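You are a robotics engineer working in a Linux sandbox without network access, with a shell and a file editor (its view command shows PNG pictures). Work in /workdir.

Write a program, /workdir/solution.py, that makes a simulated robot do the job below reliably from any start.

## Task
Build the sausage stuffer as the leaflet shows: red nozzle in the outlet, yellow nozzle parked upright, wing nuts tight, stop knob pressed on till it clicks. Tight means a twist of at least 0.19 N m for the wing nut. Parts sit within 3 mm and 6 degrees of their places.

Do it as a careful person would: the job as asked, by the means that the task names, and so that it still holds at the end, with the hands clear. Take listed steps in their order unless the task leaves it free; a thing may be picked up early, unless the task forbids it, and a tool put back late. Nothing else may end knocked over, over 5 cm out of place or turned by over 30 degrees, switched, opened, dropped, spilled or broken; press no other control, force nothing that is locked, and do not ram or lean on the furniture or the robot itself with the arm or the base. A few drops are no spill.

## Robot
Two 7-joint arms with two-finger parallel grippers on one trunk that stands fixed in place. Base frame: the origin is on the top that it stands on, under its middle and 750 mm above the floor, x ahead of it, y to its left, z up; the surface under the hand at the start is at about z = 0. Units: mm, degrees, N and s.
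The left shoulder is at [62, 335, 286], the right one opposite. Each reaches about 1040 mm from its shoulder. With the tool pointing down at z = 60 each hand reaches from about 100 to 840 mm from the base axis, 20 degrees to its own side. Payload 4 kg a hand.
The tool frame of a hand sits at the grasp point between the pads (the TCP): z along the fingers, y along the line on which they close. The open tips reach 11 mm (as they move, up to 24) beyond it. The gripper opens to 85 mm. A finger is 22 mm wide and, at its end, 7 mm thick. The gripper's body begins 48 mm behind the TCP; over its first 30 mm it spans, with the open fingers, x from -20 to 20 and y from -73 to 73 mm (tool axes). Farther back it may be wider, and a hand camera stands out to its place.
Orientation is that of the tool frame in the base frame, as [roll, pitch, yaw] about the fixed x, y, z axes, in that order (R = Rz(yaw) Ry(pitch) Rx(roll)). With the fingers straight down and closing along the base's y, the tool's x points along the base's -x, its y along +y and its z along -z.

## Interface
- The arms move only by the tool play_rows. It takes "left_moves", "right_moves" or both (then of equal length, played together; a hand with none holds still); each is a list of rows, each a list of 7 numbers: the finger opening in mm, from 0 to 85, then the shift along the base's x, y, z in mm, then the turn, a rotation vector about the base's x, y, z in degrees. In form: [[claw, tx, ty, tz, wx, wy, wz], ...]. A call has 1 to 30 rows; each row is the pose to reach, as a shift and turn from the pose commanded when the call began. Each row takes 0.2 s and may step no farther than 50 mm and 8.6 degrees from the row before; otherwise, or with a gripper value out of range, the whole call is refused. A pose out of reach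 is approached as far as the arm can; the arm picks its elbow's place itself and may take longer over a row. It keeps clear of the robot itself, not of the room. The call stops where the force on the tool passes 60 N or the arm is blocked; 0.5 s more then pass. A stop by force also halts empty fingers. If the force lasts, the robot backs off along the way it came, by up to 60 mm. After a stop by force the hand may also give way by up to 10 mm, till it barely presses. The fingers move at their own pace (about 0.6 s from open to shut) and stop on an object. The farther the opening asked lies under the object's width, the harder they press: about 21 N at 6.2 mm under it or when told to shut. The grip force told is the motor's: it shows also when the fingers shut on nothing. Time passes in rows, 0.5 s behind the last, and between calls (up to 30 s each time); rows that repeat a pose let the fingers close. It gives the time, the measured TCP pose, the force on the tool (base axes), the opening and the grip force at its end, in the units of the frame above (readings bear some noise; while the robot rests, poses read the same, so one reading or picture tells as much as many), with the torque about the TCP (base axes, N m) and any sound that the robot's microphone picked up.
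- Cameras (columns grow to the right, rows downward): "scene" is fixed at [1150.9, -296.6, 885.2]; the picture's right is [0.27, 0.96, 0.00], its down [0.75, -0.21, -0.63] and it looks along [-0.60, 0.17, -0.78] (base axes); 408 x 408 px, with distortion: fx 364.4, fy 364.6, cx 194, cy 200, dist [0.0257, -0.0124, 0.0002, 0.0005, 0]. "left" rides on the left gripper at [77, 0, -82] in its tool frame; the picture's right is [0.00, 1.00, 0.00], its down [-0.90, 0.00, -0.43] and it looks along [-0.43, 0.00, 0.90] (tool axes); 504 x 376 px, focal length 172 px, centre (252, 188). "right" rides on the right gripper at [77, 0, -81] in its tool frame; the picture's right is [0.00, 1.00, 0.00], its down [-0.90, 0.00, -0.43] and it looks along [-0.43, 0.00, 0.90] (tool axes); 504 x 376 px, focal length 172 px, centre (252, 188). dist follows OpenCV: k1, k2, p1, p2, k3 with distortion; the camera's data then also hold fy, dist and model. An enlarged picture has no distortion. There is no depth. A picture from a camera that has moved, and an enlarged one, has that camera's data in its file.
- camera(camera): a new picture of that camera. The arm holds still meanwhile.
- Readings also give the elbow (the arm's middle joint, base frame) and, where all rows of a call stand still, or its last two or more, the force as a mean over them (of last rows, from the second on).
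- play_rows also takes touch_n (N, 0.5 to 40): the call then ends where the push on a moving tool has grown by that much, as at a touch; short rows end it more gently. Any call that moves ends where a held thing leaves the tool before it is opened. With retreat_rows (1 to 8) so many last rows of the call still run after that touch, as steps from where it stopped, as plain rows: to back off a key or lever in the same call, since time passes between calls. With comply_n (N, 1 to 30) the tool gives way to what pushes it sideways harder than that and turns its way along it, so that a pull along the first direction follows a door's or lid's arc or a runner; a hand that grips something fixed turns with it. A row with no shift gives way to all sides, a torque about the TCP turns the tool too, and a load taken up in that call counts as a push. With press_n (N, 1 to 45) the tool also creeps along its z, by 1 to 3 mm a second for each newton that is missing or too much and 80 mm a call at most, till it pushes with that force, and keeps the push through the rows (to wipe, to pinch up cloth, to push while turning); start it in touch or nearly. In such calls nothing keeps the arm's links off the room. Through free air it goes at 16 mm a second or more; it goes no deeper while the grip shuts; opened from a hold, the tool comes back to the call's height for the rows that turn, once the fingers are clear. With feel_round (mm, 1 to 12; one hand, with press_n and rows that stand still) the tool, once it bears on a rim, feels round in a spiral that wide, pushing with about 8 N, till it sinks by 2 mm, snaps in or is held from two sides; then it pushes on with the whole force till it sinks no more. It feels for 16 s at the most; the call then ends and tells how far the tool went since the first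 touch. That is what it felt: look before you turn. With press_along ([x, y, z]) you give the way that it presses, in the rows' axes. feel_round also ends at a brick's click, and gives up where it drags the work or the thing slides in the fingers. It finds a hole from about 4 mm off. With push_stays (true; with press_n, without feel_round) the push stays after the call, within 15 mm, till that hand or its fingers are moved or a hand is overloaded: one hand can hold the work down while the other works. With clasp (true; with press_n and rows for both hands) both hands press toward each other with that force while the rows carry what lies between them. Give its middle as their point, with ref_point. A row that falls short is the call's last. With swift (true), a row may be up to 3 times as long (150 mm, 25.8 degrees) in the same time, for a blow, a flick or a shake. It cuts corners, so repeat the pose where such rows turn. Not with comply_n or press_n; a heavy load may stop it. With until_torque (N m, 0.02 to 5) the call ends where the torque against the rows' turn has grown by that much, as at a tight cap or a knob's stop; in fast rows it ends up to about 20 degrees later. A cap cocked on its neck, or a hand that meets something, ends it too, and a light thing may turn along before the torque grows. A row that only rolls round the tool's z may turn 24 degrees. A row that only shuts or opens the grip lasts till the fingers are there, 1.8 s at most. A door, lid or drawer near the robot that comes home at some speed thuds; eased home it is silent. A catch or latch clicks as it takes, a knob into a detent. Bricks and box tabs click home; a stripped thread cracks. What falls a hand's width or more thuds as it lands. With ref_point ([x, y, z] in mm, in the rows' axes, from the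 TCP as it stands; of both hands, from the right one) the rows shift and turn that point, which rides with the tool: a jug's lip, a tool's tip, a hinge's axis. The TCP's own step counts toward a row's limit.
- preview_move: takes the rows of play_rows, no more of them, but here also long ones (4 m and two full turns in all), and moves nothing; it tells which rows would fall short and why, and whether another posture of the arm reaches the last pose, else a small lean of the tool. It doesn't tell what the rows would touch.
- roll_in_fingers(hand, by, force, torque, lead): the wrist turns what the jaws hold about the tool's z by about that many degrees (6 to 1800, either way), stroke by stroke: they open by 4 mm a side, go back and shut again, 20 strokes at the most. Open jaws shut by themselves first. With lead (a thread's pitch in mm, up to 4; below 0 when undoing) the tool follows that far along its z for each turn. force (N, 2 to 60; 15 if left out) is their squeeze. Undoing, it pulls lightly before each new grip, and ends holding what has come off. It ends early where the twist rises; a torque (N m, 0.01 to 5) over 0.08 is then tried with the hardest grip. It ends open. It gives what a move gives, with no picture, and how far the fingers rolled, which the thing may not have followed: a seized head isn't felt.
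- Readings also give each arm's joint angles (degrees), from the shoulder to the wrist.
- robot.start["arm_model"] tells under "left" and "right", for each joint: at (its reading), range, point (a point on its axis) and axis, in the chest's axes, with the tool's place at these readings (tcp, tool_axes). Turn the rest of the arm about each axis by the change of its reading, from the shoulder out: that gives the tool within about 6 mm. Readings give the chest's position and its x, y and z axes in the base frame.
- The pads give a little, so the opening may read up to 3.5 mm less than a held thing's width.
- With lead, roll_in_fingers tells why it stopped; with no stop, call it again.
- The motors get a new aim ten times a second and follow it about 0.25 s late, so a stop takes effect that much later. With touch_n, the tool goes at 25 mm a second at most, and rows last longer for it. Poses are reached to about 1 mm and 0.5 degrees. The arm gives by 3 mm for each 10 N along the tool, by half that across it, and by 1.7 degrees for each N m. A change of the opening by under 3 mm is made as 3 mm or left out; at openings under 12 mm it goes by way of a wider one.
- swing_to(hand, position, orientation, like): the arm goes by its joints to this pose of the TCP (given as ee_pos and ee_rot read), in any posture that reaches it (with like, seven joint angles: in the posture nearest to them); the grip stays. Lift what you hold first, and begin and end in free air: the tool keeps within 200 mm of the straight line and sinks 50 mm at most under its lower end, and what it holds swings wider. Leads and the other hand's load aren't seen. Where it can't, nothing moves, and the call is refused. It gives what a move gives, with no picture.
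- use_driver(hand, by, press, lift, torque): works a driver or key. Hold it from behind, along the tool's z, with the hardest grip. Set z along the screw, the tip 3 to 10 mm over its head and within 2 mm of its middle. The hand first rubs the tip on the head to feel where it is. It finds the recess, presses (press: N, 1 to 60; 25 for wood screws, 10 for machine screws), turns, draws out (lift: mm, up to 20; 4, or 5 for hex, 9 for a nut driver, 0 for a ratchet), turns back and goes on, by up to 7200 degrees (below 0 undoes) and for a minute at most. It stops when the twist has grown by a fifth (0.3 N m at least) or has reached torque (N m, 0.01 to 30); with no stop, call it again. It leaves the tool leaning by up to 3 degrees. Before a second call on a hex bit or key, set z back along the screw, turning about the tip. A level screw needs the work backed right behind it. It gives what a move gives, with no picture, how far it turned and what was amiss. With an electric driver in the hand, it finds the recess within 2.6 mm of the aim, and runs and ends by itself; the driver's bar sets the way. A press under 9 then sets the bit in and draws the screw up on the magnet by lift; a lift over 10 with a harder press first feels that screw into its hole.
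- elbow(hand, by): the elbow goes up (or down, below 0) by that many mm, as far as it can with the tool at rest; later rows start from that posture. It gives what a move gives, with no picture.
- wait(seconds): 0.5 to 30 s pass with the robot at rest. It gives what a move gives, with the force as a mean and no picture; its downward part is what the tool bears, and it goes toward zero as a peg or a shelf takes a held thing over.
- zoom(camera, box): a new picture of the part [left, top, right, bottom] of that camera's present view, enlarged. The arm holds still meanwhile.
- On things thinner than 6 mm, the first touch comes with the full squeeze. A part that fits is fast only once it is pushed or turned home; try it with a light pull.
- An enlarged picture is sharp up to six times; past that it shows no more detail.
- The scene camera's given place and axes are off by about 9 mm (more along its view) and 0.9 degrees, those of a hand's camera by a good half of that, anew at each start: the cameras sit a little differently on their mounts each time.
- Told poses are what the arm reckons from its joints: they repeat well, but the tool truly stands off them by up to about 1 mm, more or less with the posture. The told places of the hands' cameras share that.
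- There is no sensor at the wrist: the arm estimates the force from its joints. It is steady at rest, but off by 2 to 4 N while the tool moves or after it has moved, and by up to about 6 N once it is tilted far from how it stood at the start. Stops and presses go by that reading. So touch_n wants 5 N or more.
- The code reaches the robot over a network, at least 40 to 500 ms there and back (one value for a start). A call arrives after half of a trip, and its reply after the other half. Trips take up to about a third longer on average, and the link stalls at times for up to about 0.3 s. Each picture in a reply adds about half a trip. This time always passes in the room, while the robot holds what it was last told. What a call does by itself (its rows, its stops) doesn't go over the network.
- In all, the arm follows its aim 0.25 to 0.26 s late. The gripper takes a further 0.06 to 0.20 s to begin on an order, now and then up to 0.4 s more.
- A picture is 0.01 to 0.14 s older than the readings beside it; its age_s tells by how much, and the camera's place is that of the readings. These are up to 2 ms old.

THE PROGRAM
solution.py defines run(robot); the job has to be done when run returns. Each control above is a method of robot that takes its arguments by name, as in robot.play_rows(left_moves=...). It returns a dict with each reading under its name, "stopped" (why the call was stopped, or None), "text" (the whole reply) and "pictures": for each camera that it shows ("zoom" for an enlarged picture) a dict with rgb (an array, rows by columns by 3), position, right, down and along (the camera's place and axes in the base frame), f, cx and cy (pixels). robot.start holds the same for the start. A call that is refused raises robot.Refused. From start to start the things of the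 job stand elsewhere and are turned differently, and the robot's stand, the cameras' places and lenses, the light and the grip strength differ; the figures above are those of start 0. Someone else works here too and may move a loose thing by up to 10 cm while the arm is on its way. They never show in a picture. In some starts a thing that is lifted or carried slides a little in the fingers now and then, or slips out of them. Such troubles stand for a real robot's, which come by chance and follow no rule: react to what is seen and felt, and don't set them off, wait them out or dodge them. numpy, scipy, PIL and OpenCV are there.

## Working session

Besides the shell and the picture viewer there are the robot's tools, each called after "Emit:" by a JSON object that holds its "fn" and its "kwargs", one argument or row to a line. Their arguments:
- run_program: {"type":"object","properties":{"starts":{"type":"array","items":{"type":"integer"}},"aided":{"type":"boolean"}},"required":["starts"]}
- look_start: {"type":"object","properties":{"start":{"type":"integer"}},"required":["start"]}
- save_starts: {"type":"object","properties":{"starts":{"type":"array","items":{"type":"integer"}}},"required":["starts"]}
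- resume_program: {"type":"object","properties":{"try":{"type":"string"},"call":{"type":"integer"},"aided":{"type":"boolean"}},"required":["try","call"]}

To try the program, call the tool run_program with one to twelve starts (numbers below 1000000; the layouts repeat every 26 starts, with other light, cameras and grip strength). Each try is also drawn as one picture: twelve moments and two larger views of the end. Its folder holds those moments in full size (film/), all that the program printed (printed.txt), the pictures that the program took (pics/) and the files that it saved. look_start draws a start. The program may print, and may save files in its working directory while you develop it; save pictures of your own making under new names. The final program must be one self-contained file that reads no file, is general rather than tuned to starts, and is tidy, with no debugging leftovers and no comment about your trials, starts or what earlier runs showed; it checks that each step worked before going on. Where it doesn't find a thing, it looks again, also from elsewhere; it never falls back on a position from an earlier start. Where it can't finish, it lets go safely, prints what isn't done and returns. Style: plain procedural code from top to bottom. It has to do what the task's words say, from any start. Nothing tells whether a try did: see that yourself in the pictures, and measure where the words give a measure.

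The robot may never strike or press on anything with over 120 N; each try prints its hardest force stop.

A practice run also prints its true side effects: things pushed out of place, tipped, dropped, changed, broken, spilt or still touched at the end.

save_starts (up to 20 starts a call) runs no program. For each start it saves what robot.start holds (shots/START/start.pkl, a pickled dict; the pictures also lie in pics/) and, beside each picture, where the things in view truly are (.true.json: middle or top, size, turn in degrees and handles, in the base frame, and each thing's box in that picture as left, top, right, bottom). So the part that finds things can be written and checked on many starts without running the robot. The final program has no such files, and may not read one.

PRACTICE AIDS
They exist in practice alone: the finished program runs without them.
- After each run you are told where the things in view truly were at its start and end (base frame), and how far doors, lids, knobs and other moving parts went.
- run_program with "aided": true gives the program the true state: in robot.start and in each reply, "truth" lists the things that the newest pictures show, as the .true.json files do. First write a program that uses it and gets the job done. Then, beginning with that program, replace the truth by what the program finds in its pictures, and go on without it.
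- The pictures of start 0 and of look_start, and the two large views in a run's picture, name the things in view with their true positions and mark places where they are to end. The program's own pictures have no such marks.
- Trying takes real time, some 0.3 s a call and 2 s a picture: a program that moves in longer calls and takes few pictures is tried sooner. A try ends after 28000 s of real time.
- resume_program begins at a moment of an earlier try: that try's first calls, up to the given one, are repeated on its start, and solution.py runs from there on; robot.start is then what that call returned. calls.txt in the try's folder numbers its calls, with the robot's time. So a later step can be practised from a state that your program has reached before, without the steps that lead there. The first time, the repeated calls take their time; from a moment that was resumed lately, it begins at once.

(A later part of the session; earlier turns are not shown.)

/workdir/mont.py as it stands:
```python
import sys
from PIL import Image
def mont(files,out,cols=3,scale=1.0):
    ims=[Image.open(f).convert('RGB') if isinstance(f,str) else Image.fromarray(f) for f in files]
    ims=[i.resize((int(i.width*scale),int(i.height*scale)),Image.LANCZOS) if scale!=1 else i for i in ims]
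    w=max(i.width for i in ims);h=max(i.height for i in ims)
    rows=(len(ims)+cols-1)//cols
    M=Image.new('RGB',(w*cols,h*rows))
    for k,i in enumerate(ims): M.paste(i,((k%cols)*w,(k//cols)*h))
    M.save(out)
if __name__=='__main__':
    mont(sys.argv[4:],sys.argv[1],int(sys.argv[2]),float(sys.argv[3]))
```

```bash
cd /workdir && cat src/find.py src/dbg.py build.py an.py
```

```text
# ---------------------------------------------------------------- finding things

LYING = turn(y=-90)
RESTS = {  # the ways in which a thing lies at rest, the usual one first
    "bed": [np.eye(4)],
    "leaflet": [np.eye(4)],
    "gasket": [np.eye(4)],
    "barrel": [np.eye(4), LYING],
    "piston": [np.eye(4), turn(y=-100.5)],
    "head": [np.eye(4), turn(x=150), turn(x=210), turn(y=-160), turn(y=145)],
    "washer": [np.eye(4)],
    "nut": [np.eye(4), turn(x=57), LYING @ turn(z=22), LYING @ turn(z=-22), turn(x=180)],
    "knob": [np.eye(4), LYING, turn(x=180)],
    "crank": [turn(x=90), turn(x=-90)],
    "red nozzle": [LYING, turn(y=-94), turn(y=-78), np.eye(4)],
    "fork": [np.eye(4), LYING],
    "yellow nozzle": [np.eye(4), turn(y=-97), turn(y=-78)],
}
HOLDER_HEIGHTS = {"gasket": 8.0, "washer": 8.0, "red nozzle": 5.0}
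CLEAR_SHARE = {"head": 0.6, "fork": 0.6, "nut": 0.6, "bed": 0.7}  # of its edges, what a good picture shows; else 0.78
SURE, LIKELY = 0.88, 0.5


def ramp(value, low, high):
    return np.clip((value - low) / (high - low), 0, 1)


def lattice(low, high, step):
    """Points in rows and columns over a rectangle at z = 0."""
    x, y = np.meshgrid(np.arange(low[0], high[0], step), np.arange(low[1], high[1], step))
    return np.dstack([x, y, 0 * x])


def cover(pic, screens, margin):
    """A mask of the pixels that lie on some shapes or within a margin of them."""
    aim(pic)
    mask = np.zeros(pic["rgb"].shape[:2], np.uint8)
    for shape, T in screens:
        for body in shape:
            pixels, depth = project(pic, apply(T, hull_points(body)))
            if depth.min() > 1:
                cv2.fillConvexPoly(mask, cv2.convexHull(np.clip(pixels, -2e4, 2e4).round().astype(np.int32)), 1)
    return (cv2.distanceTransform(1 - mask, cv2.DIST_L2, 3) <= margin).astype(np.float32)


def unexplained(pic, thing):
    """A mask of the pixels where a thing may show: those that the hands and the other known things leave free."""
    beneath = [] if thing["kind"] == "leaflet" else [WORLD.get("board"), WORLD.get("holders")]
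    return 1 - cover(pic, screens_in(pic, [thing] + beneath), 1.5)


def colour_map(pic, colour):
    """How much each pixel looks like a colour, with the board taken as grey."""
    if not pic["colours"]:
        logs = np.log(cv2.GaussianBlur(pic["rgb"].astype(np.float32), (0, 0), 0.9) + 5)
        grey = np.full(3, np.median(logs))
        if "board" in WORLD:
            board, taken = WORLD["board"], cover(pic, screens_in(pic, [WORLD["board"]]), 2)
            pixels = project(pic, apply(board["pose"], lattice(*bounds(board), 7).reshape(-1, 3)))[0]
            pixels = pixels[inside(pic, pixels) & (sample(taken, pixels) < 0.5)]
            if len(pixels) > 12:
                grey = np.median(sample(logs, pixels), axis=0)
        red, green, blue = np.moveaxis(logs - grey.astype(np.float32), -1, 0)
        a, b, light = red - green, blue - green, (red + green + blue) / 3
        plain = ramp(np.hypot(a, b), 0.3, 0.15)
        pic["colours"] = dict(
            green=ramp(a, -0.06, -0.2) * ramp(b, 0.05, -0.1), red=ramp(a + 0.7 * b, 0.25, 0.45),
            yellow=ramp(b, -0.5, -0.7) * ramp(a, 0.55, 0.4) * ramp(light, -1.0, -0.7),
            brass=ramp(b, -0.33, -0.48) * ramp(a, 0.1, 0.2) * ramp(a, 0.6, 0.48) * ramp(light, -0.1, -0.4),
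            black=plain * ramp(light, -0.5, -0.85), white=plain * ramp(light, 0.1, 0.24), grey=plain * ramp(light, -0.9, -0.6))
    return pic["colours"][colour]


@lru_cache(maxsize=None)
def paint(kind):
    """The main colour of a thing, and points of its skin that have it."""
    points, colours = skin(kind, 12 if kind == "leaflet" else 3)
    colour = colours[colours != ""][0]
    points = points[colours == colour]
    return colour, points[::len(points) // 200 + 1]


def colour_contrast(thing, pics):
    """By how much more a thing's painted skin shows its colour than the rim round it does."""
    colour, points = paint(thing["kind"])
    within, around = [], [0.0]
    for pic in pics:
        eye, T = aim(pic), placed(thing, pic["tools"])
        pixels, depth = project(pic, apply(T, points))
        seen = inside(pic, pixels)
        seen[seen] = ~hidden(apply(T, points[seen]), eye, screens_in(pic, [thing]))
        within += list(sample(colour_map(pic, colour), pixels[seen]))
        gap = max(1.5 * pic["f"] / depth.mean(), 2)
        rim = cover(pic, [(thing["shape"], T)], 5 * gap) - cover(pic, [(thing["shape"], T)], gap)
        around += list(colour_map(pic, colour)[rim * unexplained(pic, thing) > 0][::7])
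    return np.sum(within) / max(len(within), 20) - np.mean(around)


def match(thing, pics):
    """How well the pictures' edges bear a thing's pose out; 1 is as well as can be expected."""
    return agreement(thing, pics) / CLEAR_SHARE.get(thing["kind"], 0.78)


def likeness(thing, pics):
    return match(thing, pics) * (0.3 + 0.7 * ramp(colour_contrast(thing, pics), 0, 0.35))


def showing(pics, point, rim=0):
    """The pictures that show a base point, the sharpest first."""
    for pic in pics:
        aim(pic)
    seen = [pic for pic in pics if inside(pic, project(pic, point)[0], rim)]
    return sorted(seen, key=lambda pic: project(pic, point)[1] / pic["f"])


def beside_board(points):
    """How far base points lie outside the board's outline; below 0 they are over it."""
    if "board" not in WORLD:
        return -np.ones(np.shape(points)[:-1])
    local = apply(inv(WORLD["board"]["pose"]), points)
    return outline_distance(SHAPES["board"][0], np.moveaxis(local, -1, 0)[:2])


def floor_under(point, overhang=0):
    """The height of the board at a point, or of the table where that is more than overhang mm beside the board."""
    board = WORLD["bed"]["pose"][2, 3] if "bed" in WORLD else BOARD_THICK
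    return board - BOARD_THICK * (beside_board(point) > overhang)


def floors_for(kind, point, on_holder=True):
    """The heights at which a thing near a point may lie: on the board, on the table or on its holder."""
    floors = {floor_under(point, overhang) for overhang in (-12, 12)}
    return floors | {max(floors) + HOLDER_HEIGHTS.get(kind, 0) * on_holder}


def lowest(kind, T):
    return min(apply(T, hull_points(body))[:, 2].min() for body in SHAPES[kind])


def resting(kind, R, point, floor):
    """The pose of a thing that lies on the floor, turned by R, with its painted middle over a point."""
    centre = apply(R, paint(kind)[1].mean(0))
    return shift(point[0] - centre[0], point[1] - centre[1], floor - lowest(kind, R)) @ R


def colour_spots(thing, pics, plane, count):
    """The places over a lattice at which the pictures hold most of a thing's colour; those far off the board count less."""
    kind = thing["kind"]
    colour, points = paint(kind)
    step = norm(plane[0, 1] - plane[0, 0])
    spread = np.sqrt(np.sort(points.var(0))[1:].mean()) / step
    middles = [apply(resting(kind, R, (0, 0), 0), points.mean(0))[2] for R in RESTS[kind][:2]]
    masks, peaks = [unexplained(pic, thing) for pic in pics], 0
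    for height in {round(z / 12) * 12 + lift for z in middles for lift in (-8, 4)}:
        total = weight = 0
        for pic, mask in zip(pics, masks):
            pixels = project(pic, plane + height * Z)[0]
            free = sample(mask, pixels) * inside(pic, pixels)
            total, weight = total + free * sample(colour_map(pic, colour), pixels), weight + free
        share = total / (weight + 0.5)
        peaks = np.maximum(peaks, cv2.GaussianBlur(share, (0, 0), spread) - cv2.GaussianBlur(share, (0, 0), 2.2 * spread))
    if kind != "leaflet":
        peaks = peaks * np.interp(beside_board(plane), [25, 50, 130], [1, 0.4, 0.15])
    spots = []
    while len(spots) < count and peaks.max() > 0.012:
        spots.append(plane[np.unravel_index(np.argmax(peaks), peaks.shape)])
        peaks[norm(plane - spots[-1]) < max(2 * spread * step, 16)] = 0
    return spots


def poses_at(kind, spot, usual):
    """Sets of poses in which a thing may lie at a spot: in its usual way, or else in all the others."""
    ways = RESTS[kind][:1] if usual else RESTS[kind][1:] + [turn(y=14) @ RESTS[kind][0], turn(x=14) @ RESTS[kind][0]]
    sets = []
    for R, height in product(ways, floors_for(kind, spot, usual)):
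        upright = R[2, 2] ** 2 > 0.99
        whole = 1 if upright and kind in ROUND else 180 if upright and kind in ("nut", "fork") else 360
        sets.append([resting(kind, turn(z=yaw) @ R, spot, height) for yaw in range(0, whole, 20 if kind in SMALL else 12)])
    return sets


def look_alikes(thing):
    """A thing's pose and, for the gear head, the half turn from it, which only the shaft tells apart."""
    return [thing["pose"]] + [thing["pose"] @ turn(z=180)] * (thing["kind"] == "head")


def try_spot(thing, pics, spot, usual):
    """The best pose of a thing near a spot, after its likeness."""
    reach = 6 + size(thing) / 4
    views = showing(pics, spot, -30)[:3]
    best = 0.0, thing["pose"]
    tries = [scan(thing, views, poses, grid(reach, reach / 7), reach / 7) for poses in poses_at(thing["kind"], spot, usual)]
    for _, thing["pose"] in sorted(tries, key=lambda found: -found[0])[:3] if views else []:
        narrow_down(thing, views, reach / 4, (X, Y), apply(thing["pose"], np.mean(bounds(thing), axis=0)), Z, 10)
        fit([([thing], [2, 2, 0.7, 1, 1, 4] if usual else [3, 3, 3, 5, 5, 5])], views, (1.2, 0.7, 0.5, 0.3))
        for thing["pose"] in look_alikes(thing):
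            best = max(best, (likeness(thing, views) * (1 if usual else 0.92), thing["pose"]), key=lambda found: found[0])
    return best


def find(kind, pics, plane, not_at=()):
    """Searches pictures for a thing that isn't among the known ones. Gives it with its likeness."""
    thing = new_thing(kind, np.eye(4))
    spots = [spot for spot in colour_spots(thing, pics, plane, 14) if all(norm((spot - other)[:2]) > 20 for other in not_at)]
    best = 0.0, thing["pose"]
    for usual, spot in [(True, spot) for spot in spots] + [(False, spot) for spot in spots[:8]]:
        if best[0] < SURE:
            best = max(best, try_spot(thing, pics, spot, usual), key=lambda found: found[0])
    thing["pose"] = best[1]
    return thing, best[0]


def board_plane(margin=130, step=3):
    low, high = bounds(WORLD["board"])
    return apply(WORLD["board"]["pose"], lattice(low - margin, high + margin, step))


def find_board(pics):
    """The board that the bed stands on."""
    board = new_thing("board", WORLD["bed"]["pose"].copy())
    narrow_down(board, pics, 110, (X, Y), None, Z, 20)
    fit([([board], [5, 5, 0.1, 0.01, 0.01, 1])], pics, (3, 2, 1))
    return board, match(board, pics)


# ---- development only
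import pickle, base64, time, traceback, zlib
LOG = []; DBG = dict(calls=0, n=0, t=time.process_time())
np.set_printoptions(precision=2, suppress=True, linewidth=200)
_ask = ask
def ask(name, **kw):
    DBG['calls'] += 1
    r = _ask(name, **kw)
    LOG.append((name, kw, {k: v for k, v in r.items() if k != 'truth'}))
    if 'truth' in r and r['truth']: DBG['truth'] = r['truth']
    extra = [l for l in r['text'].split('\n') if not any(l.startswith(p) for p in ('clock', 'left_', 'right_', 'chest', 'left joints', 'right joints', 'truth'))]
    if name not in ('zoom', 'camera') and extra: note(name, ' | '.join(extra)[:400])
    return r
def note(*a):
    line = '[%d %.0fs] ' % (DBG['calls'], STATE['reading']['clock']) + ' '.join(('%.2f' % x) if isinstance(x, float) else str(x) for x in a)
    open('notes.txt', 'a').write(line + '\n')
def p6(T): return np.r_[T[:3, 3], rotvec(T)]
def inbed(T): return p6(inv(WORLD['bed']['pose'])@T)
def shot(pic, things, label=''):
    aim(pic)
    im = np.clip(pic['rgb'] * (110 / max(np.median(pic['rgb']), 55)), 0, 255).astype(np.uint8).copy()
    for t in things:
        for p in visible_edges(pic, t['shape'], placed(t, pic['tools']), [] if t['kind'] == 'pads' else screens_in(pic, [t]))[1]:
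            cv2.circle(im, tuple((p * 16).astype(int)), 11, (255, 0, 255), -1, cv2.LINE_AA, 4)
    cv2.putText(im, '%d %s' % (DBG['calls'], label), (4, 14), 0, 0.5, (255, 255, 0), 1, cv2.LINE_AA)
    cv2.imwrite('o_%04d_%d.jpg' % (DBG['calls'], DBG['n'] % 10), im[..., ::-1], [1, 88]); DBG['n'] += 1
def checkpoint(label):
    w = {n: {k: v for k, v in t.items() if k != 'shape'} for n, t in WORLD.items()}
    pickle.dump((w, CAMERAS, {k: v for k, v in STATE.items() if k not in ('robot', 'reading')}, DBG['calls']), open('cp_%s.pkl' % label.replace(' ', '_'), 'wb'))
    note('checkpoint', label, 'cpu %.0f' % (time.process_time() - DBG['t']))
def restore(robot, blobs):
    if 'left_ee_pos' not in robot.start: first = robot.wait(seconds=0.5)
    else: first = robot.start
    blob = blobs[min(blobs, key=lambda t: abs(t - first['clock']))]
    w, cams, st, calls = pickle.loads(zlib.decompress(base64.b64decode(blob)))
    for n, t in w.items(): WORLD[n] = dict(t, shape=SHAPES[t['kind']])
    CAMERAS.update(cams); STATE.update(st); STATE['robot'] = robot; STATE['reading'] = first; DBG['calls'] = calls + (first is not robot.start)
def dump(): pickle.dump(LOG, open('log.pkl', 'wb'))
_mount = mount
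def mount(name):
    if not WORLD.get(name, {}).get('done'): checkpoint(name)
    _mount(name)
_tighten = tighten
def tighten():
    if 'seat' in WORLD.get('knob', {}): return True
    checkpoint('tighten'); return _tighten()
_survey = survey
def survey(hand, stops, twist=0):
    if twist: raise RuntimeError('dev: long search')
    return _survey(hand, stops, twist)
_print = print
def print(*a):
    note('PRINT', *a); _print('%.0f' % STATE['reading']['clock'], *a)
_run = run
def run(robot):
    try:
        if BLOB:
            restore(robot, BLOB); globals().update(wake=lambda robot: None, explore=lambda: None)
        _run(robot)
    except Exception: note(traceback.format_exc()); _print(traceback.format_exc()[-600:])
    note('end cpu %.0f' % (time.process_time() - DBG['t'])); _print('end %.0f' % STATE['reading']['clock']); dump()
# python3 build.py "geo parts ..." [checkpoint.pkl ...]
import sys,base64,zlib,pickle,os
s=''.join(open(f'/workdir/src/{f}.py').read() for f in sys.argv[1].split())
blobs={}
for f in sys.argv[2:]:
    raw=open(f,'rb').read(); n=pickle.loads(raw)[3]
    t=[float(l.split()[1]) for l in open(os.path.dirname(f)+'/calls.txt') if l.split()[0]==str(n)][0]
    blobs[t]=base64.b64encode(zlib.compress(raw)).decode(); print(f,'resume call',n,t)
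if 'dbg' in sys.argv[1]: s+='\nBLOB=%r\n'%blobs
if 'dbg' not in sys.argv[1]: s=''.join(l for l in s.splitlines(True) if not l.rstrip().endswith('# dev'))
compile(s,'solution.py','exec'); open('/workdir/solution.py','w').write(s)
# condensed anomalies of runs: python3 an.py 022 [starts]
import sys,glob,re,os
for d in sorted(glob.glob(f'/workdir/runs/{sys.argv[1]}_start*')):
    if len(sys.argv)>2 and d.split('start')[-1] not in sys.argv[2:]: continue
    if not os.path.exists(d+'/notes.txt'): continue
    L=[re.sub(' +',' ',l.rstrip()).replace('[ ','[') for l in open(d+'/notes.txt')]
    print('==',d.split('/')[-1],L[-1][:60] if L else '')
    ins=[];tight=False;st=[];takes=[]
    for l in L:
        m=re.match(r'\[(\d+) (\d+)s\] (.*)',l)
        if not m: print(l[:200]); continue
        c,t,x=m.groups(); w=x.split(); show=False; fl=lambda s:[float(v) for v in re.findall(r'-?\d+\.\d*|-?\d+',s)]
        if w[0]=='PRINT' or 'out of reach' in x or 'since the first touch' in x or 'thud' in x or 'crack' in x or w[0] in('elbow',) or 'Traceback' in x: show=True
        if w[0]=='swing_to' and int(c)>4: show=True
        if w[0]=='found' and float(x.split('[')[0].split()[-1])<0.75: show=True
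        if w[0]=='confirm':
            v=fl(x[x.index('['):]); show=v[6]<0.75 or max(map(abs,v[:3]))>5
        if w[0]=='held': v=fl(x[x.index('['):]); show=v[6]<0.7 or max(map(abs,v[:6]))>2.5
        if w[0]=='bed': v=fl(x); show=(v[6]<0.7 and v[7]>150) or max(map(abs,v[:6]))>2
        if w[0]=='line': v=fl(x[x.index('['):]); show=v[6]<0.65 or max(map(abs,v[:6]))>2
        if w[0]=='slide': v=fl(x[x.index('short'):]); show=v[0]>2 or max(map(abs,v[1:4]))>10
        if w[0]=='nut': v=fl(x[x.index('['):]); show=v[6]<0.85
        if w[0]=='rolled': v=fl(x); show=max(map(abs,v[:2]))>8
        if w[0]=='inspect':
            n=x.split(' gap')[0].split(); v=fl(x[x.index('gap'):]); ins.append('%s%s %s/%.1f/%.0f'%(n[1][:3],n[2] if len(n)>3 and n[2].isdigit() else '',n[-1][:4],v[0],v[1]))
        if w[0]=='checkpoint' and w[1]=='tighten': st.append('|')
        if w[0]=='stroke': st.append('%s:%.0f%s'%(w[2],float(w[6]),'!' if w[7]=='True' else '') if float(w[6])<170 or w[7]=='True' else w[2])
        if w[0]=='tamp': ins.append('TAMP')
        if w[0]=='set': ins.append('(set %s)'%w[2])
        if 'heard' in x: ins.append('<'+x[x.index('heard')+7:][:12]+'>')
        if show: print('  ',l[:170])
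    print('  ',', '.join(ins)); print('   strokes',' '.join(st))
```

```bash
cd /workdir && cat sim.py dry.sh t13.py t14.py src/ex4.py src/ex3.py; ls runs | tail -30
```

```text
# dry run of the control flow and the planner with a perfect robot and perfect sight
import os,sys; os.environ['SRC']='geo parts see find arm grip scene job'
from off import *
import off
from tr import truth
G=vars(off); VERB=int(os.environ.get('V',0))
G['note']=lambda *a: VERB and print('   ',*[('%.2f'%x) if isinstance(x,float) else x for x in a]); G['shot']=lambda *a: None
G['inbed']=lambda T: p6(inv(WORLD['bed']['pose'])@T)
class Fake:
    class Refused(Exception): pass
    def __init__(s,start): s.start=start; s.T={h:toolof(start,h) for h in HANDS}; s.w={h:85.0 for h in HANDS}; s.clock=0; s.span=0; s.calls=0
    def reply(s,stopped=None,text=''):
        r=dict(text=text,stopped=stopped,clock=s.clock); s.calls+=1
        for h in HANDS:
            r[h+'_ee_pos']=s.T[h][:3,3].tolist(); r[h+'_ee_rot']=Rotation.from_matrix(s.T[h][:3,:3]).as_euler('xyz',degrees=True).tolist()
            r[h+'_width']=s.w[h]; r[h+'_wrist_force']=[0,0,0]; r[h+'_torque']=[0,0,0]; r[h+'_joint angles']=[0,20,0,90,0,90,0]
        return r
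    def wait(s,seconds): s.clock+=seconds; return s.reply()
    def zoom(s,camera,box): s.clock+=1; return dict(text='',stopped=None,pictures=dict(zoom=s.start['pictures'][camera]))
    def swing_to(s,hand,position,orientation,like):
        T=shift(*position); T[:3,:3]=Rotation.from_euler('xyz',orientation,degrees=True).as_matrix(); s.T[hand]=T; s.clock+=5; return s.reply()
    def play_rows(s,**kw):
        h='left' if 'left_moves' in kw else 'right'; rows=kw[h+'_moves']; A=s.T[h]; prev=A; assert 1<=len(rows)<=30
        s.clock+=1
        for i,r in enumerate(rows):
            T=shift(*r[1:4])@about(A[:3,3],turn(*r[4:]))@A; d=rotvec(inv(prev)@T); m=norm((T-prev)[:3,3]); s.clock+=.2
            assert m<=50 and (norm(d)<=8.6 or (norm(d)<=24 and norm(d[:2])<.01 and m<.01)),(m,d)
            if strain(h,T)>1.1 and s.clock>15: print('   STRAIN',h,strain(h,T),p6(T))
            assert 0<=r[0]<=85
            prev=s.T[h]=T; s.w[h]=r[0] if r[0]>0 else s.span
            if 'until_torque' in kw and depth_of(s.nut)<0.2 and i>=1: return s.reply('torque')
            if kw.get('touch_n',0)>20 and i>=1: return s.reply('touch','heard: snap')
        return s.reply()
def odd(t):
    k=KIND[t['name']]; tilt=t.get('tilt',0)
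    if k in('nut','knob','barrel') and tilt>8:
        R={'nut':turn(x=tilt) if tilt<70 else LYING@turn(z=22),'knob':LYING,'barrel':turn(x=tilt)}[k]
        if tilt>70: t=dict(t,yaw=heading(WORLD['bed']['pose'][:3,1]*np.sign(apply(inv(WORLD['bed']['pose']),t['centre'])[1])))
        return resting(k,turn(z=t['yaw'])@R,t['centre'],floor_under(np.array(t['centre'])))
    return truepose(t)
def seed(s):
    n={}; TR=sorted(truth(s),key=lambda t:t['name'] not in('stuffer bed','stuffer board'))
    for t in TR:
        k=KIND[t['name']]; n[k]=n.get(k,0)+1
        WORLD[k+(' %d'%n[k] if k in('nut','washer') else '')]=new_thing(k,odd(t))
        if 'bed' in WORLD and 'board' in WORLD and 'holders' not in WORLD:
            B=WORLD['bed']['pose']; B[2,3]=12; WORLD['bed']['seat']=np.eye(4); WORLD['board']['pose']=B.copy(); WORLD['holders']=new_thing('holders',B.copy())
def stub_way(name,pics): WORLD[name]['pose']=spun_like(seat_of(name),WORLD[name]['pose'][:3,0]) if name!='crank' else seat_of(name); return 1.0
G.update(in_view=lambda *a:1000,settle=lambda *a:1.0,settle_held=lambda *a:1.0,fit=lambda *a:None,match=lambda *a:1.0,narrow_down=lambda *a:None,fit_on_way=stub_way)
_take,_stroke,_tamp=take,stroke,tamp
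def take2(name,plan):
    STATE['robot'].span=plan['grip']['span']; T=plan['pick']@plan['grip']['pose']
    G.setdefault('SUM',[]).append('%s%s:%.1f/%d'%(name[:2],plan['hand'][0].upper(),plan['cost'],angle_between(T[:3,2],-Z))); return _take(name,plan)
def stroke2(name,step): STATE['robot'].nut=name; STATE['robot'].span=18; return _stroke(name,step)
G.update(take=take2,stroke=stroke2)
def dry(s,change=None):
    reset(); STATE.update({'last seen':{}},opening={h:85.0 for h in HANDS},aimed={},active=None); G['SUM']=[]
    robot=Fake(pickle.load(open(f'/workdir/shots/{s}/start.pkl','rb'))); G['explore']=lambda: (seed(s),change and change()) and None; t=time.time()
    def nosearch(name): raise SystemExit('search for '+name)
    G['search']=nosearch
    try: run(robot)
    except SystemExit as e: print(e)
    print(s,'clock %.0f calls %d cpu %.0f'%(robot.clock,robot.calls,time.time()-t),' '.join(G['SUM']),flush=True)
if __name__=='__main__':
    for s in map(int,sys.argv[1:]): dry(s)
#!/bin/bash
export OMP_NUM_THREADS=1 OPENBLAS_NUM_THREADS=1; cd /workdir
a=("$@"); [ $# = 0 ] && a=($(seq 0 25)); n=$(( (${#a[@]}+1)/2 ))
python3 sim.py "${a[@]:0:n}" > /tmp/d1.txt 2>&1 & python3 sim.py "${a[@]:n}" > /tmp/d2.txt 2>&1; wait
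cat /tmp/d1.txt /tmp/d2.txt | uniq | cut -c1-230
# dry run: each part dropped in each of its rest poses at a random free place
from sim import *
import io,contextlib
def drop(s,name,k,seed_):
    rng=np.random.default_rng(seed_); reset(); STATE.update({'last seen':{}},opening={h:85.0 for h in HANDS},aimed={},active=None); G['SUM']=[]
    robot=Fake(pickle.load(open(f'/workdir/shots/{s}/start.pkl','rb'))); wake(robot); seed(s)
    for n in STEPS:
        if n==name: break
        WORLD[n].update(pose=seat_of(n),seat=STEPS[n]['seat'],done=True,clicked=True)
    th=WORLD[name]; kind=th['kind']; B=WORLD['bed']['pose']
    for _ in range(200):
        p=apply(B,[rng.uniform(-250,250),rng.uniform(-200,110),0]); T=resting(kind,turn(z=rng.uniform(0,360))@RESTS[kind][k],p,12)
        P=apply(T,skin(kind,6)[0])
        if min(distance(o['shape'],apply(inv(o['pose']),P)).min() for o in WORLD.values() if o is not th and o['kind']!='board')>10 and beside_board(P).max()<0: break
    th['pose']=T; t=time.time(); out=io.StringIO()
    def nosearch(name): raise SystemExit('search')
    G['search']=nosearch; res='ok'
    with contextlib.redirect_stdout(out):
        try: STATE['moves']=4; keep_at(name,lambda: advance(name),1)
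        except (SystemExit,Trouble) as e: res='FAIL'
    print(res,s,name,k,apply(inv(B),p)[:2].round(),'cpu %.0f'%(time.time()-t),' '.join(G['SUM']),out.getvalue().replace('\n',';')[:90],flush=True)
if __name__=='__main__':
    sd=int(sys.argv[1])
    for name in sys.argv[2:]:
        name=name.replace('_',' ')
        for k in [k for k in range(len(RESTS[kind_of(name)])) if (name,k) not in(('nut 1',4),('knob',2)) and (name!='head' or not k)]: drop((sd*7+k*3)%26,name,k,sd*100+k)
# replay helpers: state at a checkpoint, picture of a call
import os; os.environ['SRC']='geo parts see find arm grip scene job'
from off import *
import off; G=vars(off)
G['note']=lambda *a:None; G['shot']=lambda *a:None; G['inbed']=inbed=lambda T: p6(inv(WORLD['bed']['pose'])@T)
def state(d,cp):
    reset(); w,cams,st,n=pickle.load(open(f'runs/{d}/cp_{cp}.pkl','rb')); CAMERAS.update(cams); STATE.update(st)
    for k,t in w.items(): WORLD[k]=dict(t,shape=SHAPES[t['kind']])
    G['LOG']=pickle.load(open(f'runs/{d}/log.pkl','rb'))
def pic(call,off=0):
    log=G['LOG']; i=call-1-off; nm,kw,r=log[i]; assert nm=='zoom',nm
    last=[x[2] for x in log[:i] if 'left_width' in x[2]][-1]; STATE['reading']=last
    p=topic(kw['camera'],r['pictures']['zoom'],last); aim(p); return p
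def run(robot):
    restore(robot, BLOB); STATE['aimed'].clear(); h='left'; STATE['opening'][h]=0; del WORLD['nut 1']
    try:
        p=apply(tool(h),[0,0,22]); note(p6(tool(h)), inbed(tool(h)))
        shot(look(h, p, 45), [], 'grip')
        set_fingers(h, 15)
        shot(look(h, p, 45), [], 'open')
        glide(h, aimed(h) @ shift(z=-45), 16)
        shot(look(h, p, 45), [], 'back')
    except Exception: _print(traceback.format_exc()[-600:])
    dump()


def run(robot):
    try:
        wake(robot); note([STATE['reading'][h+'_joint angles'] for h in HANDS])
        travel('left', over('left', (450,0,0), 500, -20))
        pads=view_pads('left'); find_bed('left'); note('bed',p6(WORLD['bed']['pose']))
        calibrate('left',*pads)
        look('left',WORLD['bed']['pose'][:3,3],900)
        survey('left',(360,180)); look('left',WORLD['bed']['pose'][:3,3],900)
        travel('right', over('right', WORLD['bed']['pose'][:3,3], 470, 20))
        calibrate('right',*view_pads('right'))
        for u in (0,-180,-360):
            survey('right',(u,)); look('right',WORLD['bed']['pose'][:3,3],900)
        travel('right', over('right', apply(WORLD['bed']['pose'],[-220,120,0]), 520, 45)); look('right',WORLD['bed']['pose'][:3,3],900)
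        checkpoint('cal')
    except Exception: note(traceback.format_exc())
    dump(); print(open('notes.txt').read()[-1:])
019_start113
019_start117
019_start118
019_start124
020_start113
021_start113
022_start130
022_start131
022_start133
022_start134
022_start135
022_start136
022_start137
022_start138
022_start139
022_start140
022_start141
022_start142
023_start156
023_start158
023_start164
023_start168
023_start169
023_start172
023_start175
023_start178
024_start172
025_start158
026_start156
027_start156
```

```bash
cd /workdir && python3 an.py 023 158 172; for d in 024_start172 025_start158 026_start156 027_start156; do echo == $d; ls runs/$d; cut -c1-200 runs/$d/notes.txt | head -40; done
```

```text
== 023_start158 [372 956s] end cpu 602
   [43 76s] found knob 0.72 [-37.02 -219.97 -1.07 66.25 -71.07 66.35]
   [135 269s] confirm washer 1 [-0.21 1.53 6.91 0.05 0.04 0. ] 0.99 [-125.24 -169.8 7.78 -0.04 0.08 26.72]
   [192 381s] play_rows left hand out of reach, approached as far as the arm can: row 4 (row 4: joint 6 at its end (1 is at the shoulder); short by 8.0 mm and 0.0 degrees)
   [194 385s] confirm nut 1 [-10.79 -4.68 0. 0.03 0.05 -2.36] 0.16 [28.7 -171.09 -0.01 0. 0. 132.5 ]
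   [194 385s] PRINT nut 1: it is not where it was seen
   [262 563s] PRINT nut 2: no grip on the nut is free
   [277 658s] PRINT nut 2: the fingers shut to 17 mm on it, not to 37
   [282 694s] confirm nut 2 [-2.97 10.5 -2.11 -4.18 -1.54 -0.01] 0.23 [37.69 132.55 -2.99 -61.2 -82.02 -86.43]
   [282 694s] PRINT nut 2: it is not where it was seen
   [290 714s] found nut 2 0.55 [26.28 127.37 -3.04 -0.83 85.99 154.34]
   [314 769s] found nut 2 0.50 [-341.65 -266.64 -3.14 111.65 -4.86 95.54]
   [314 769s] PRINT nut 2: no grip on the nut is free
   [319 809s] found nut 2 0.59 [25.2 121.95 9.06 16.85 -72.75 -133.86]
   [343 864s] found nut 2 0.59 [-342.35 -267.15 -2.88 113.34 -3.54 95.87]
   [343 864s] PRINT nut 2: no grip on the nut is free
   [348 902s] found nut 2 0.61 [32.72 130.05 -2.71 19.08 -71.9 -130.2 ]
   [372 956s] found nut 2 0.43 [-337.97 -260.95 -2.88 102.62 -15.59 89.99]
   [372 956s] Traceback (most recent call last):
 File "solution.py", line 2218, in run
 _run(robot)
 ~~~~^^^^^^^
 File "solution.py", line 2150, in run
 mount(to_do[0])
 ~~~~~^^^^^^^^^^
 File "solution.py", line 2201, in mount
 _mount(name)
 ~~~~~~^^^^^^
 File "solution.py", line 2128, in mount
 keep_at(name, lambda: advance(name), 8)
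 ~~~~~~~^^^^^^^^^^^^^^^^^^^^^^^^^^^^^^^^
 File "solution.py", line 2092, in keep_at
 while not action():
 ~~~~~~^^
 File "solution.py", line 2128, in <lambda>
 keep_at(name, lambda: advance(name), 8)
 ~~~~~~~^^^^^^
 File "solution.py", line 2114, in advance
 search(next(iter(STATE["last seen"]), name))
 ~~~~~~^^^^^^^^^^^^^^^^^^^^^^^^^^^^^^^^^^^^^^
 File "solution.py", line 1454, in search
 pics = [pic for hand in HANDS for pic in survey(hand, shares[hand], twist)[0]]
 ~~~~~~^^^^^^^^^^^^^^^^^^^^^^^^^^^
 File "solution.py", line 2208, in survey
 if twist: raise RuntimeError('dev: long search')
 ^^^^^^^^^^^^^^^^^^^^^^^^^^^^^^^^^^^^^^
RuntimeError: dev: long search

   gas 1.19/1.1/0, bar 1.00/0.5/0, pis 0.92/0.6/0, hea 0.98/0.3/0, was1 0.94/0.1/0, was2 0.91/1.2/0, (set nut)
   strokes 1 1 1 1 1 1 1 1 1 1 1
== 023_start172 [281 836s] end cpu 352
   [61 154s] confirm barrel [5.49 -15.46 0.81 -0.11 0.24 -0. ] 0.13 [-219.29 -20.09 -0.1 -0.13 0.18 61.78]
   [61 154s] PRINT barrel: it is not where it was seen
   [234 552s] PRINT nut 2: the fingers shut to 17 mm on it, not to 37
   [239 562s] confirm nut 2 [0.26 -1.93 -4.25 2.01 0.76 -0.09] 0.18 [64.04 -228.54 -3.04 59.76 83.4 -85.79]
   [239 562s] PRINT nut 2: it is not where it was seen
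   [258 632s] PRINT nut 2: no grip on the nut is free
   [263 670s] PRINT nut 2: no grip on the nut is free
   [268 710s] PRINT nut 2: no grip on the nut is free
   [273 749s] PRINT nut 2: no grip on the nut is free
   [278 789s] PRINT nut 2: there is no headway with it
   [279 801s] PRINT nut 2: no grip on the nut is free
   [280 833s] PRINT Stopped: gave up on the nut 2. Not done: nut 2, tightening, knob, crank, red nozzle, fork, yellow nozzle.
   gas 1.21/1.0/1, bar 0.98/0.5/0, pis 0.84/0.8/0, hea 0.93/0.3/0, was1 0.96/0.9/0, was2 0.95/0.8/0, (set fork)
   strokes 1 1 1 1 1 1 1 1 1 1
== 024_start172
calls.txt
film
film.png
log.pkl
notes.txt
o_0263_0.jpg
o_0265_1.jpg
pics
printed.txt
solution.py
[264 556s] 16.80
== 025_start158
calls.txt
film
film.png
log.pkl
notes.txt
o_0263_0.jpg
o_0265_1.jpg
pics
printed.txt
solution.py
[264 661s] 16.70
== 026_start156
calls.txt
film
film.png
printed.txt
solution.py
== 027_start156
calls.txt
film
film.png
log.pkl
notes.txt
o_0167_0.jpg
o_0169_1.jpg
o_0171_2.jpg
pics
printed.txt
solution.py
[166 352s] [ 168.8    28.2    37.3  -120.11   69.08   63.96] [320.92  89.39  25.39  16.14 122.98  -8.94]cut: runs/026_start156/notes.txt: No such file or directory
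```

```bash
cd /workdir && python3 an.py 023 156 169 164 168 175 178; cat off.py tr.py
```

```text
== 023_start156 [466 1028s] end cpu 196
   [187 367s] confirm nut 1 [14.53 -2.57 -0.26 1.41 -0.19 8.25] 0.00 [336.28 70.12 -0.02 -0.01 -0.01 -96.79]
   [187 367s] PRINT nut 1: it is not where it was seen
   [437 961s] slide fork short 23.27 F [0.5 1.6 1.2] w 25.90
   [438 981s] play_rows the right tool went since the first touch: [0.1, -2.1, -24.2] | stopped in row 2 (right hand): it sank and bears again, or is held from two sides; th
   gas 1.18/0.7/0, bar 1.05/0.4/0, pis 1.11/1.7/0, hea 0.96/0.3/0, was1 0.93/0.9/0, was2 0.93/0.8/0, (set nut), (set nut), <snap | stopp>, kno 1.01/1.1/0, cra 0.99/3.9/2, TAMP, cra 0.77/1.2/3, red 1.10/0.6/3, for 1.14/1.4/2, yel 1.09/1.4/0
   strokes 1 1 1 1 1 1 1 1 1 1 1 2 2 2 2 2 2 2 2 2 2 2 | 2:43! 1:28!
== 023_start164 [440 897s] end cpu 159
   [43 67s] found barrel 0.71 [-164.95 -32.09 0.57 -0.25 -0.37 -126.02]
   gas 1.20/0.8/0, bar 0.96/0.3/0, pis 0.90/1.5/0, hea 0.91/0.1/0, was1 0.89/1.2/0, was2 0.90/0.6/1, <snap | stopp>, kno 0.90/1.2/0, cra 0.94/4.2/3, TAMP, cra 0.79/1.1/2, (set yellow), red 1.11/0.4/2, for 1.20/1.7/2, yel 1.13/0.7/0
   strokes 1 1 1 1 1 1 1 1 1 1 2 2 2 2 2 2 2 2 2 2 2 | 2:78! 1:151 2:2! 1:27!
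== 023_start168 [464 1190s] end cpu 239
   [43 91s] found nut 2 0.65 [228.38 -218.44 -3.79 57.26 2.28 7.49]
   [138 328s] confirm washer 1 [-1.97 0.27 7.42 0.09 0.31 0. ] 0.98 [-125.12 -171.15 7.55 -0.02 0.25 -3.96]
   [161 379s] confirm washer 2 [1.2 -0.04 7.19 0.01 -0.18 -0. ] 0.99 [-69.58 -169.77 7.74 0.17 -0.02 151.72]
   [267 673s] held nut [0.26 0.4 -0.84] [-0.72 0.78 -3.16] 1.17
   gas 1.17/1.7/0, bar 1.05/0.3/0, pis 0.73/1.1/0, hea 0.87/0.4/0, was1 0.94/0.3/0, was2 0.95/0.7/0, (set nut), <snap | stopp>, kno 0.85/0.7/0, cra 1.03/4.5/3, TAMP, cra 0.75/1.0/2, red 1.06/0.9/3, for 1.12/1.3/2, yel 1.06/1.5/0
   strokes 1 1 1 1 1 1 1 1 1 1 2 2 2 2 2 2 2 2 2 2 | 2 1:170 2:37! 1:40!
== 023_start169 [476 1088s] end cpu 168
   [263 598s] confirm nut 2 [6.1 -6.7 -0.03 -0.15 0.23 20.85] 0.16 [348.51 64.29 0.06 -0.09 0.03 95.86]
   [263 598s] PRINT nut 2: it is not where it was seen
   gas 1.19/0.6/0, bar 1.00/0.3/0, pis 0.83/1.2/0, hea 0.87/0.3/0, was1 0.92/0.7/0, was2 0.92/0.8/0, (set nut), (set nut), <snap | stopp>, kno 0.98/1.1/0, cra 0.90/3.6/2, TAMP, cra 0.77/1.0/2, red 1.05/1.1/2, for 1.07/0.7/1, yel 1.11/0.7/1
   strokes 1 1 1 1 1 1 1 1 1 1 2 2 2 2 2 2 2 2 2 2 2 | 2:87! 1:150 2:0! 1:30!
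== 023_start175 [456 895s] end cpu 143
   [155 289s] confirm washer 2 [1.25 0.25 7.26 -0.03 0.04 -0. ] 0.99 [-70.16 -170.11 7.74 -0.12 0.05 122.79]
   [383 768s] play_rows right hand out of reach, approached as far as the arm can: row 22 (row 22: the arm would meet the other arm; short by 6.0 mm and 2.0 degrees)
   [431 844s] slide fork short 24.05 F [1.8 1.4 1.5] w 26.00
   [432 854s] play_rows the right tool went since the first touch: [0.9, 3.8, -24.0] | stopped in row 2 (right hand): it sank and bears again, or is held from two sides; the
   gas 1.18/1.1/0, bar 1.06/0.3/0, pis 0.77/1.0/0, hea 0.96/0.5/0, was1 0.94/0.7/0, was2 0.89/0.4/0, (set nut), <snap | stopp>, kno 0.89/0.4/0, cra 0.93/4.8/2, TAMP, cra 0.77/1.6/2, red 1.09/1.8/2, for 1.23/1.5/3, yel 1.10/1.4/0
   strokes 1 1 1 1 1 1 1 1 1 1 1 2 2 2 2 2 2 2 2 2 2 2 | 2:45! 1:12!
== 023_start178 [448 953s] end cpu 213
   [423 893s] slide fork short 2.12 F [0.1 -0.3 7.9] w 25.90
   [438 918s] line yellow nozzle held [1.65 -0.51 -3.63] [0.48 1. -0. ] 1.02 bed [-0.25 -0.2 0.34] 0.73
   [442 925s] slide yellow nozzle short 3.16 F [-0.4 -0.1 8.6] w 12.80
   [443 942s] play_rows the right tool went since the first touch: [0.3, -0.1, -0.9]
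   [444 944s] slide yellow nozzle short 2.16 F [-0.4 0.6 14.3] w 12.80
   gas 1.19/1.2/1, bar 0.95/0.7/0, pis 1.03/1.5/0, hea 0.91/0.2/1, was1 0.93/0.4/0, was2 0.94/0.5/0, (set nut), <snap>, kno 0.89/1.2/0, cra 0.93/5.1/2, TAMP, cra 0.76/0.6/2, red 1.06/1.1/3, for 1.07/2.2/1, yel 1.07/2.1/1
   strokes 1 1 1 1 1 1 1 1 1 1 1 2 2 2 2 2 2 2 2 2 2 2 | 2:42! 1:41!
# offline helpers: load the library and a logged run
import pickle,sys,time,os,json,glob
for f in os.environ.get('SRC','geo parts see').split():
    exec(compile(open(f'/workdir/src/{f}.py').read(),f'src/{f}.py','exec'))
from mont import mont
np.set_printoptions(precision=2,suppress=True,linewidth=170)
def toolof(r,h):
    T=shift(*r[h+'_ee_pos']); T[:3,:3]=Rotation.from_euler('xyz',r[h+'_ee_rot'],degrees=True).as_matrix(); return T
def topic(cam,p,r):
    T=shift(*p['position']); U,_,Vt=np.linalg.svd(np.column_stack([p['right'],p['down'],p['along']])); T[:3,:3]=U@Vt
    return dict(camera=cam,rgb=p['rgb'],told=T,pose=T,f=p['f'],centre=np.array([p['cx']-.5,p['cy']-.5]),blurred={},edges={},colours={},
      tools={h:toolof(r,h) for h in HANDS},widths={h:r[h+'_width'] for h in HANDS})
def loadlog(d):
    log=pickle.load(open(glob.glob(f'/workdir/runs/{d}/log.pkl')[0],'rb')); last=None; P=[]
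    for n,kw,r in log:
        if 'left_width' in r: last=r
        if n=='zoom': P.append(topic(kw['camera'],r['pictures']['zoom'],last))
    return log,P
def reset():
    WORLD.clear()
    for c in HANDS+('scene',): CAMERAS[c]=dict(shape=[],pose=np.eye(4))
def overlay(pic,things,scale=1,gain=1.4):
    aim(pic)
    im=cv2.resize(np.clip(pic['rgb']*float(gain),0,255).astype(np.uint8),None,fx=scale,fy=scale,interpolation=cv2.INTER_CUBIC)
    for t in things:
        px=visible_edges(pic,t['shape'],placed(t,pic['tools']),[] if t['kind']=='pads' else screens_in(pic,[t]))[1]
        for p in px: cv2.circle(im,tuple(((p+.5)*scale*16-8).astype(int)),12,(255,0,255),-1,cv2.LINE_AA,4)
    return im
def p6(T): return np.r_[T[:3,3],rotvec(T)]
KIND={'barrel gasket':'gasket','stuffer barrel':'barrel','stuffer piston':'piston','gear head':'head','thick washer':'washer','stuffer crank':'crank','wide nozzle':'red nozzle','thin nozzle':'yellow nozzle','nozzle fork':'fork','wing nut':'nut','stop knob':'knob','stuffer bed':'bed','sausage stuffer leaflet':'leaflet','stuffer board':'board'}
def mid(kind):
    c=corners(SHAPES[kind],np.eye(4)); return (c.min(0)+c.max(0))/2
def truepose(t):
    k=KIND[t['name']]; R=turn(z=t['yaw'])
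    if k=='red nozzle': R=turn(z=135)@turn(y=90)
    if k=='crank': R=turn(z=135)@turn(y=-90)@turn(z=90)
    return shift(*t['centre'])@R@shift(*-mid(k))
import json,numpy as np,pickle
def truth(s):
    T={}
    for c in ['scene','left','right']:
        for t in json.load(open(f'shots/{s}/pics/000_{c}.true.json'))['things']:
            T[(t['name'],tuple(t['centre']))]=t
    return list(T.values())
```

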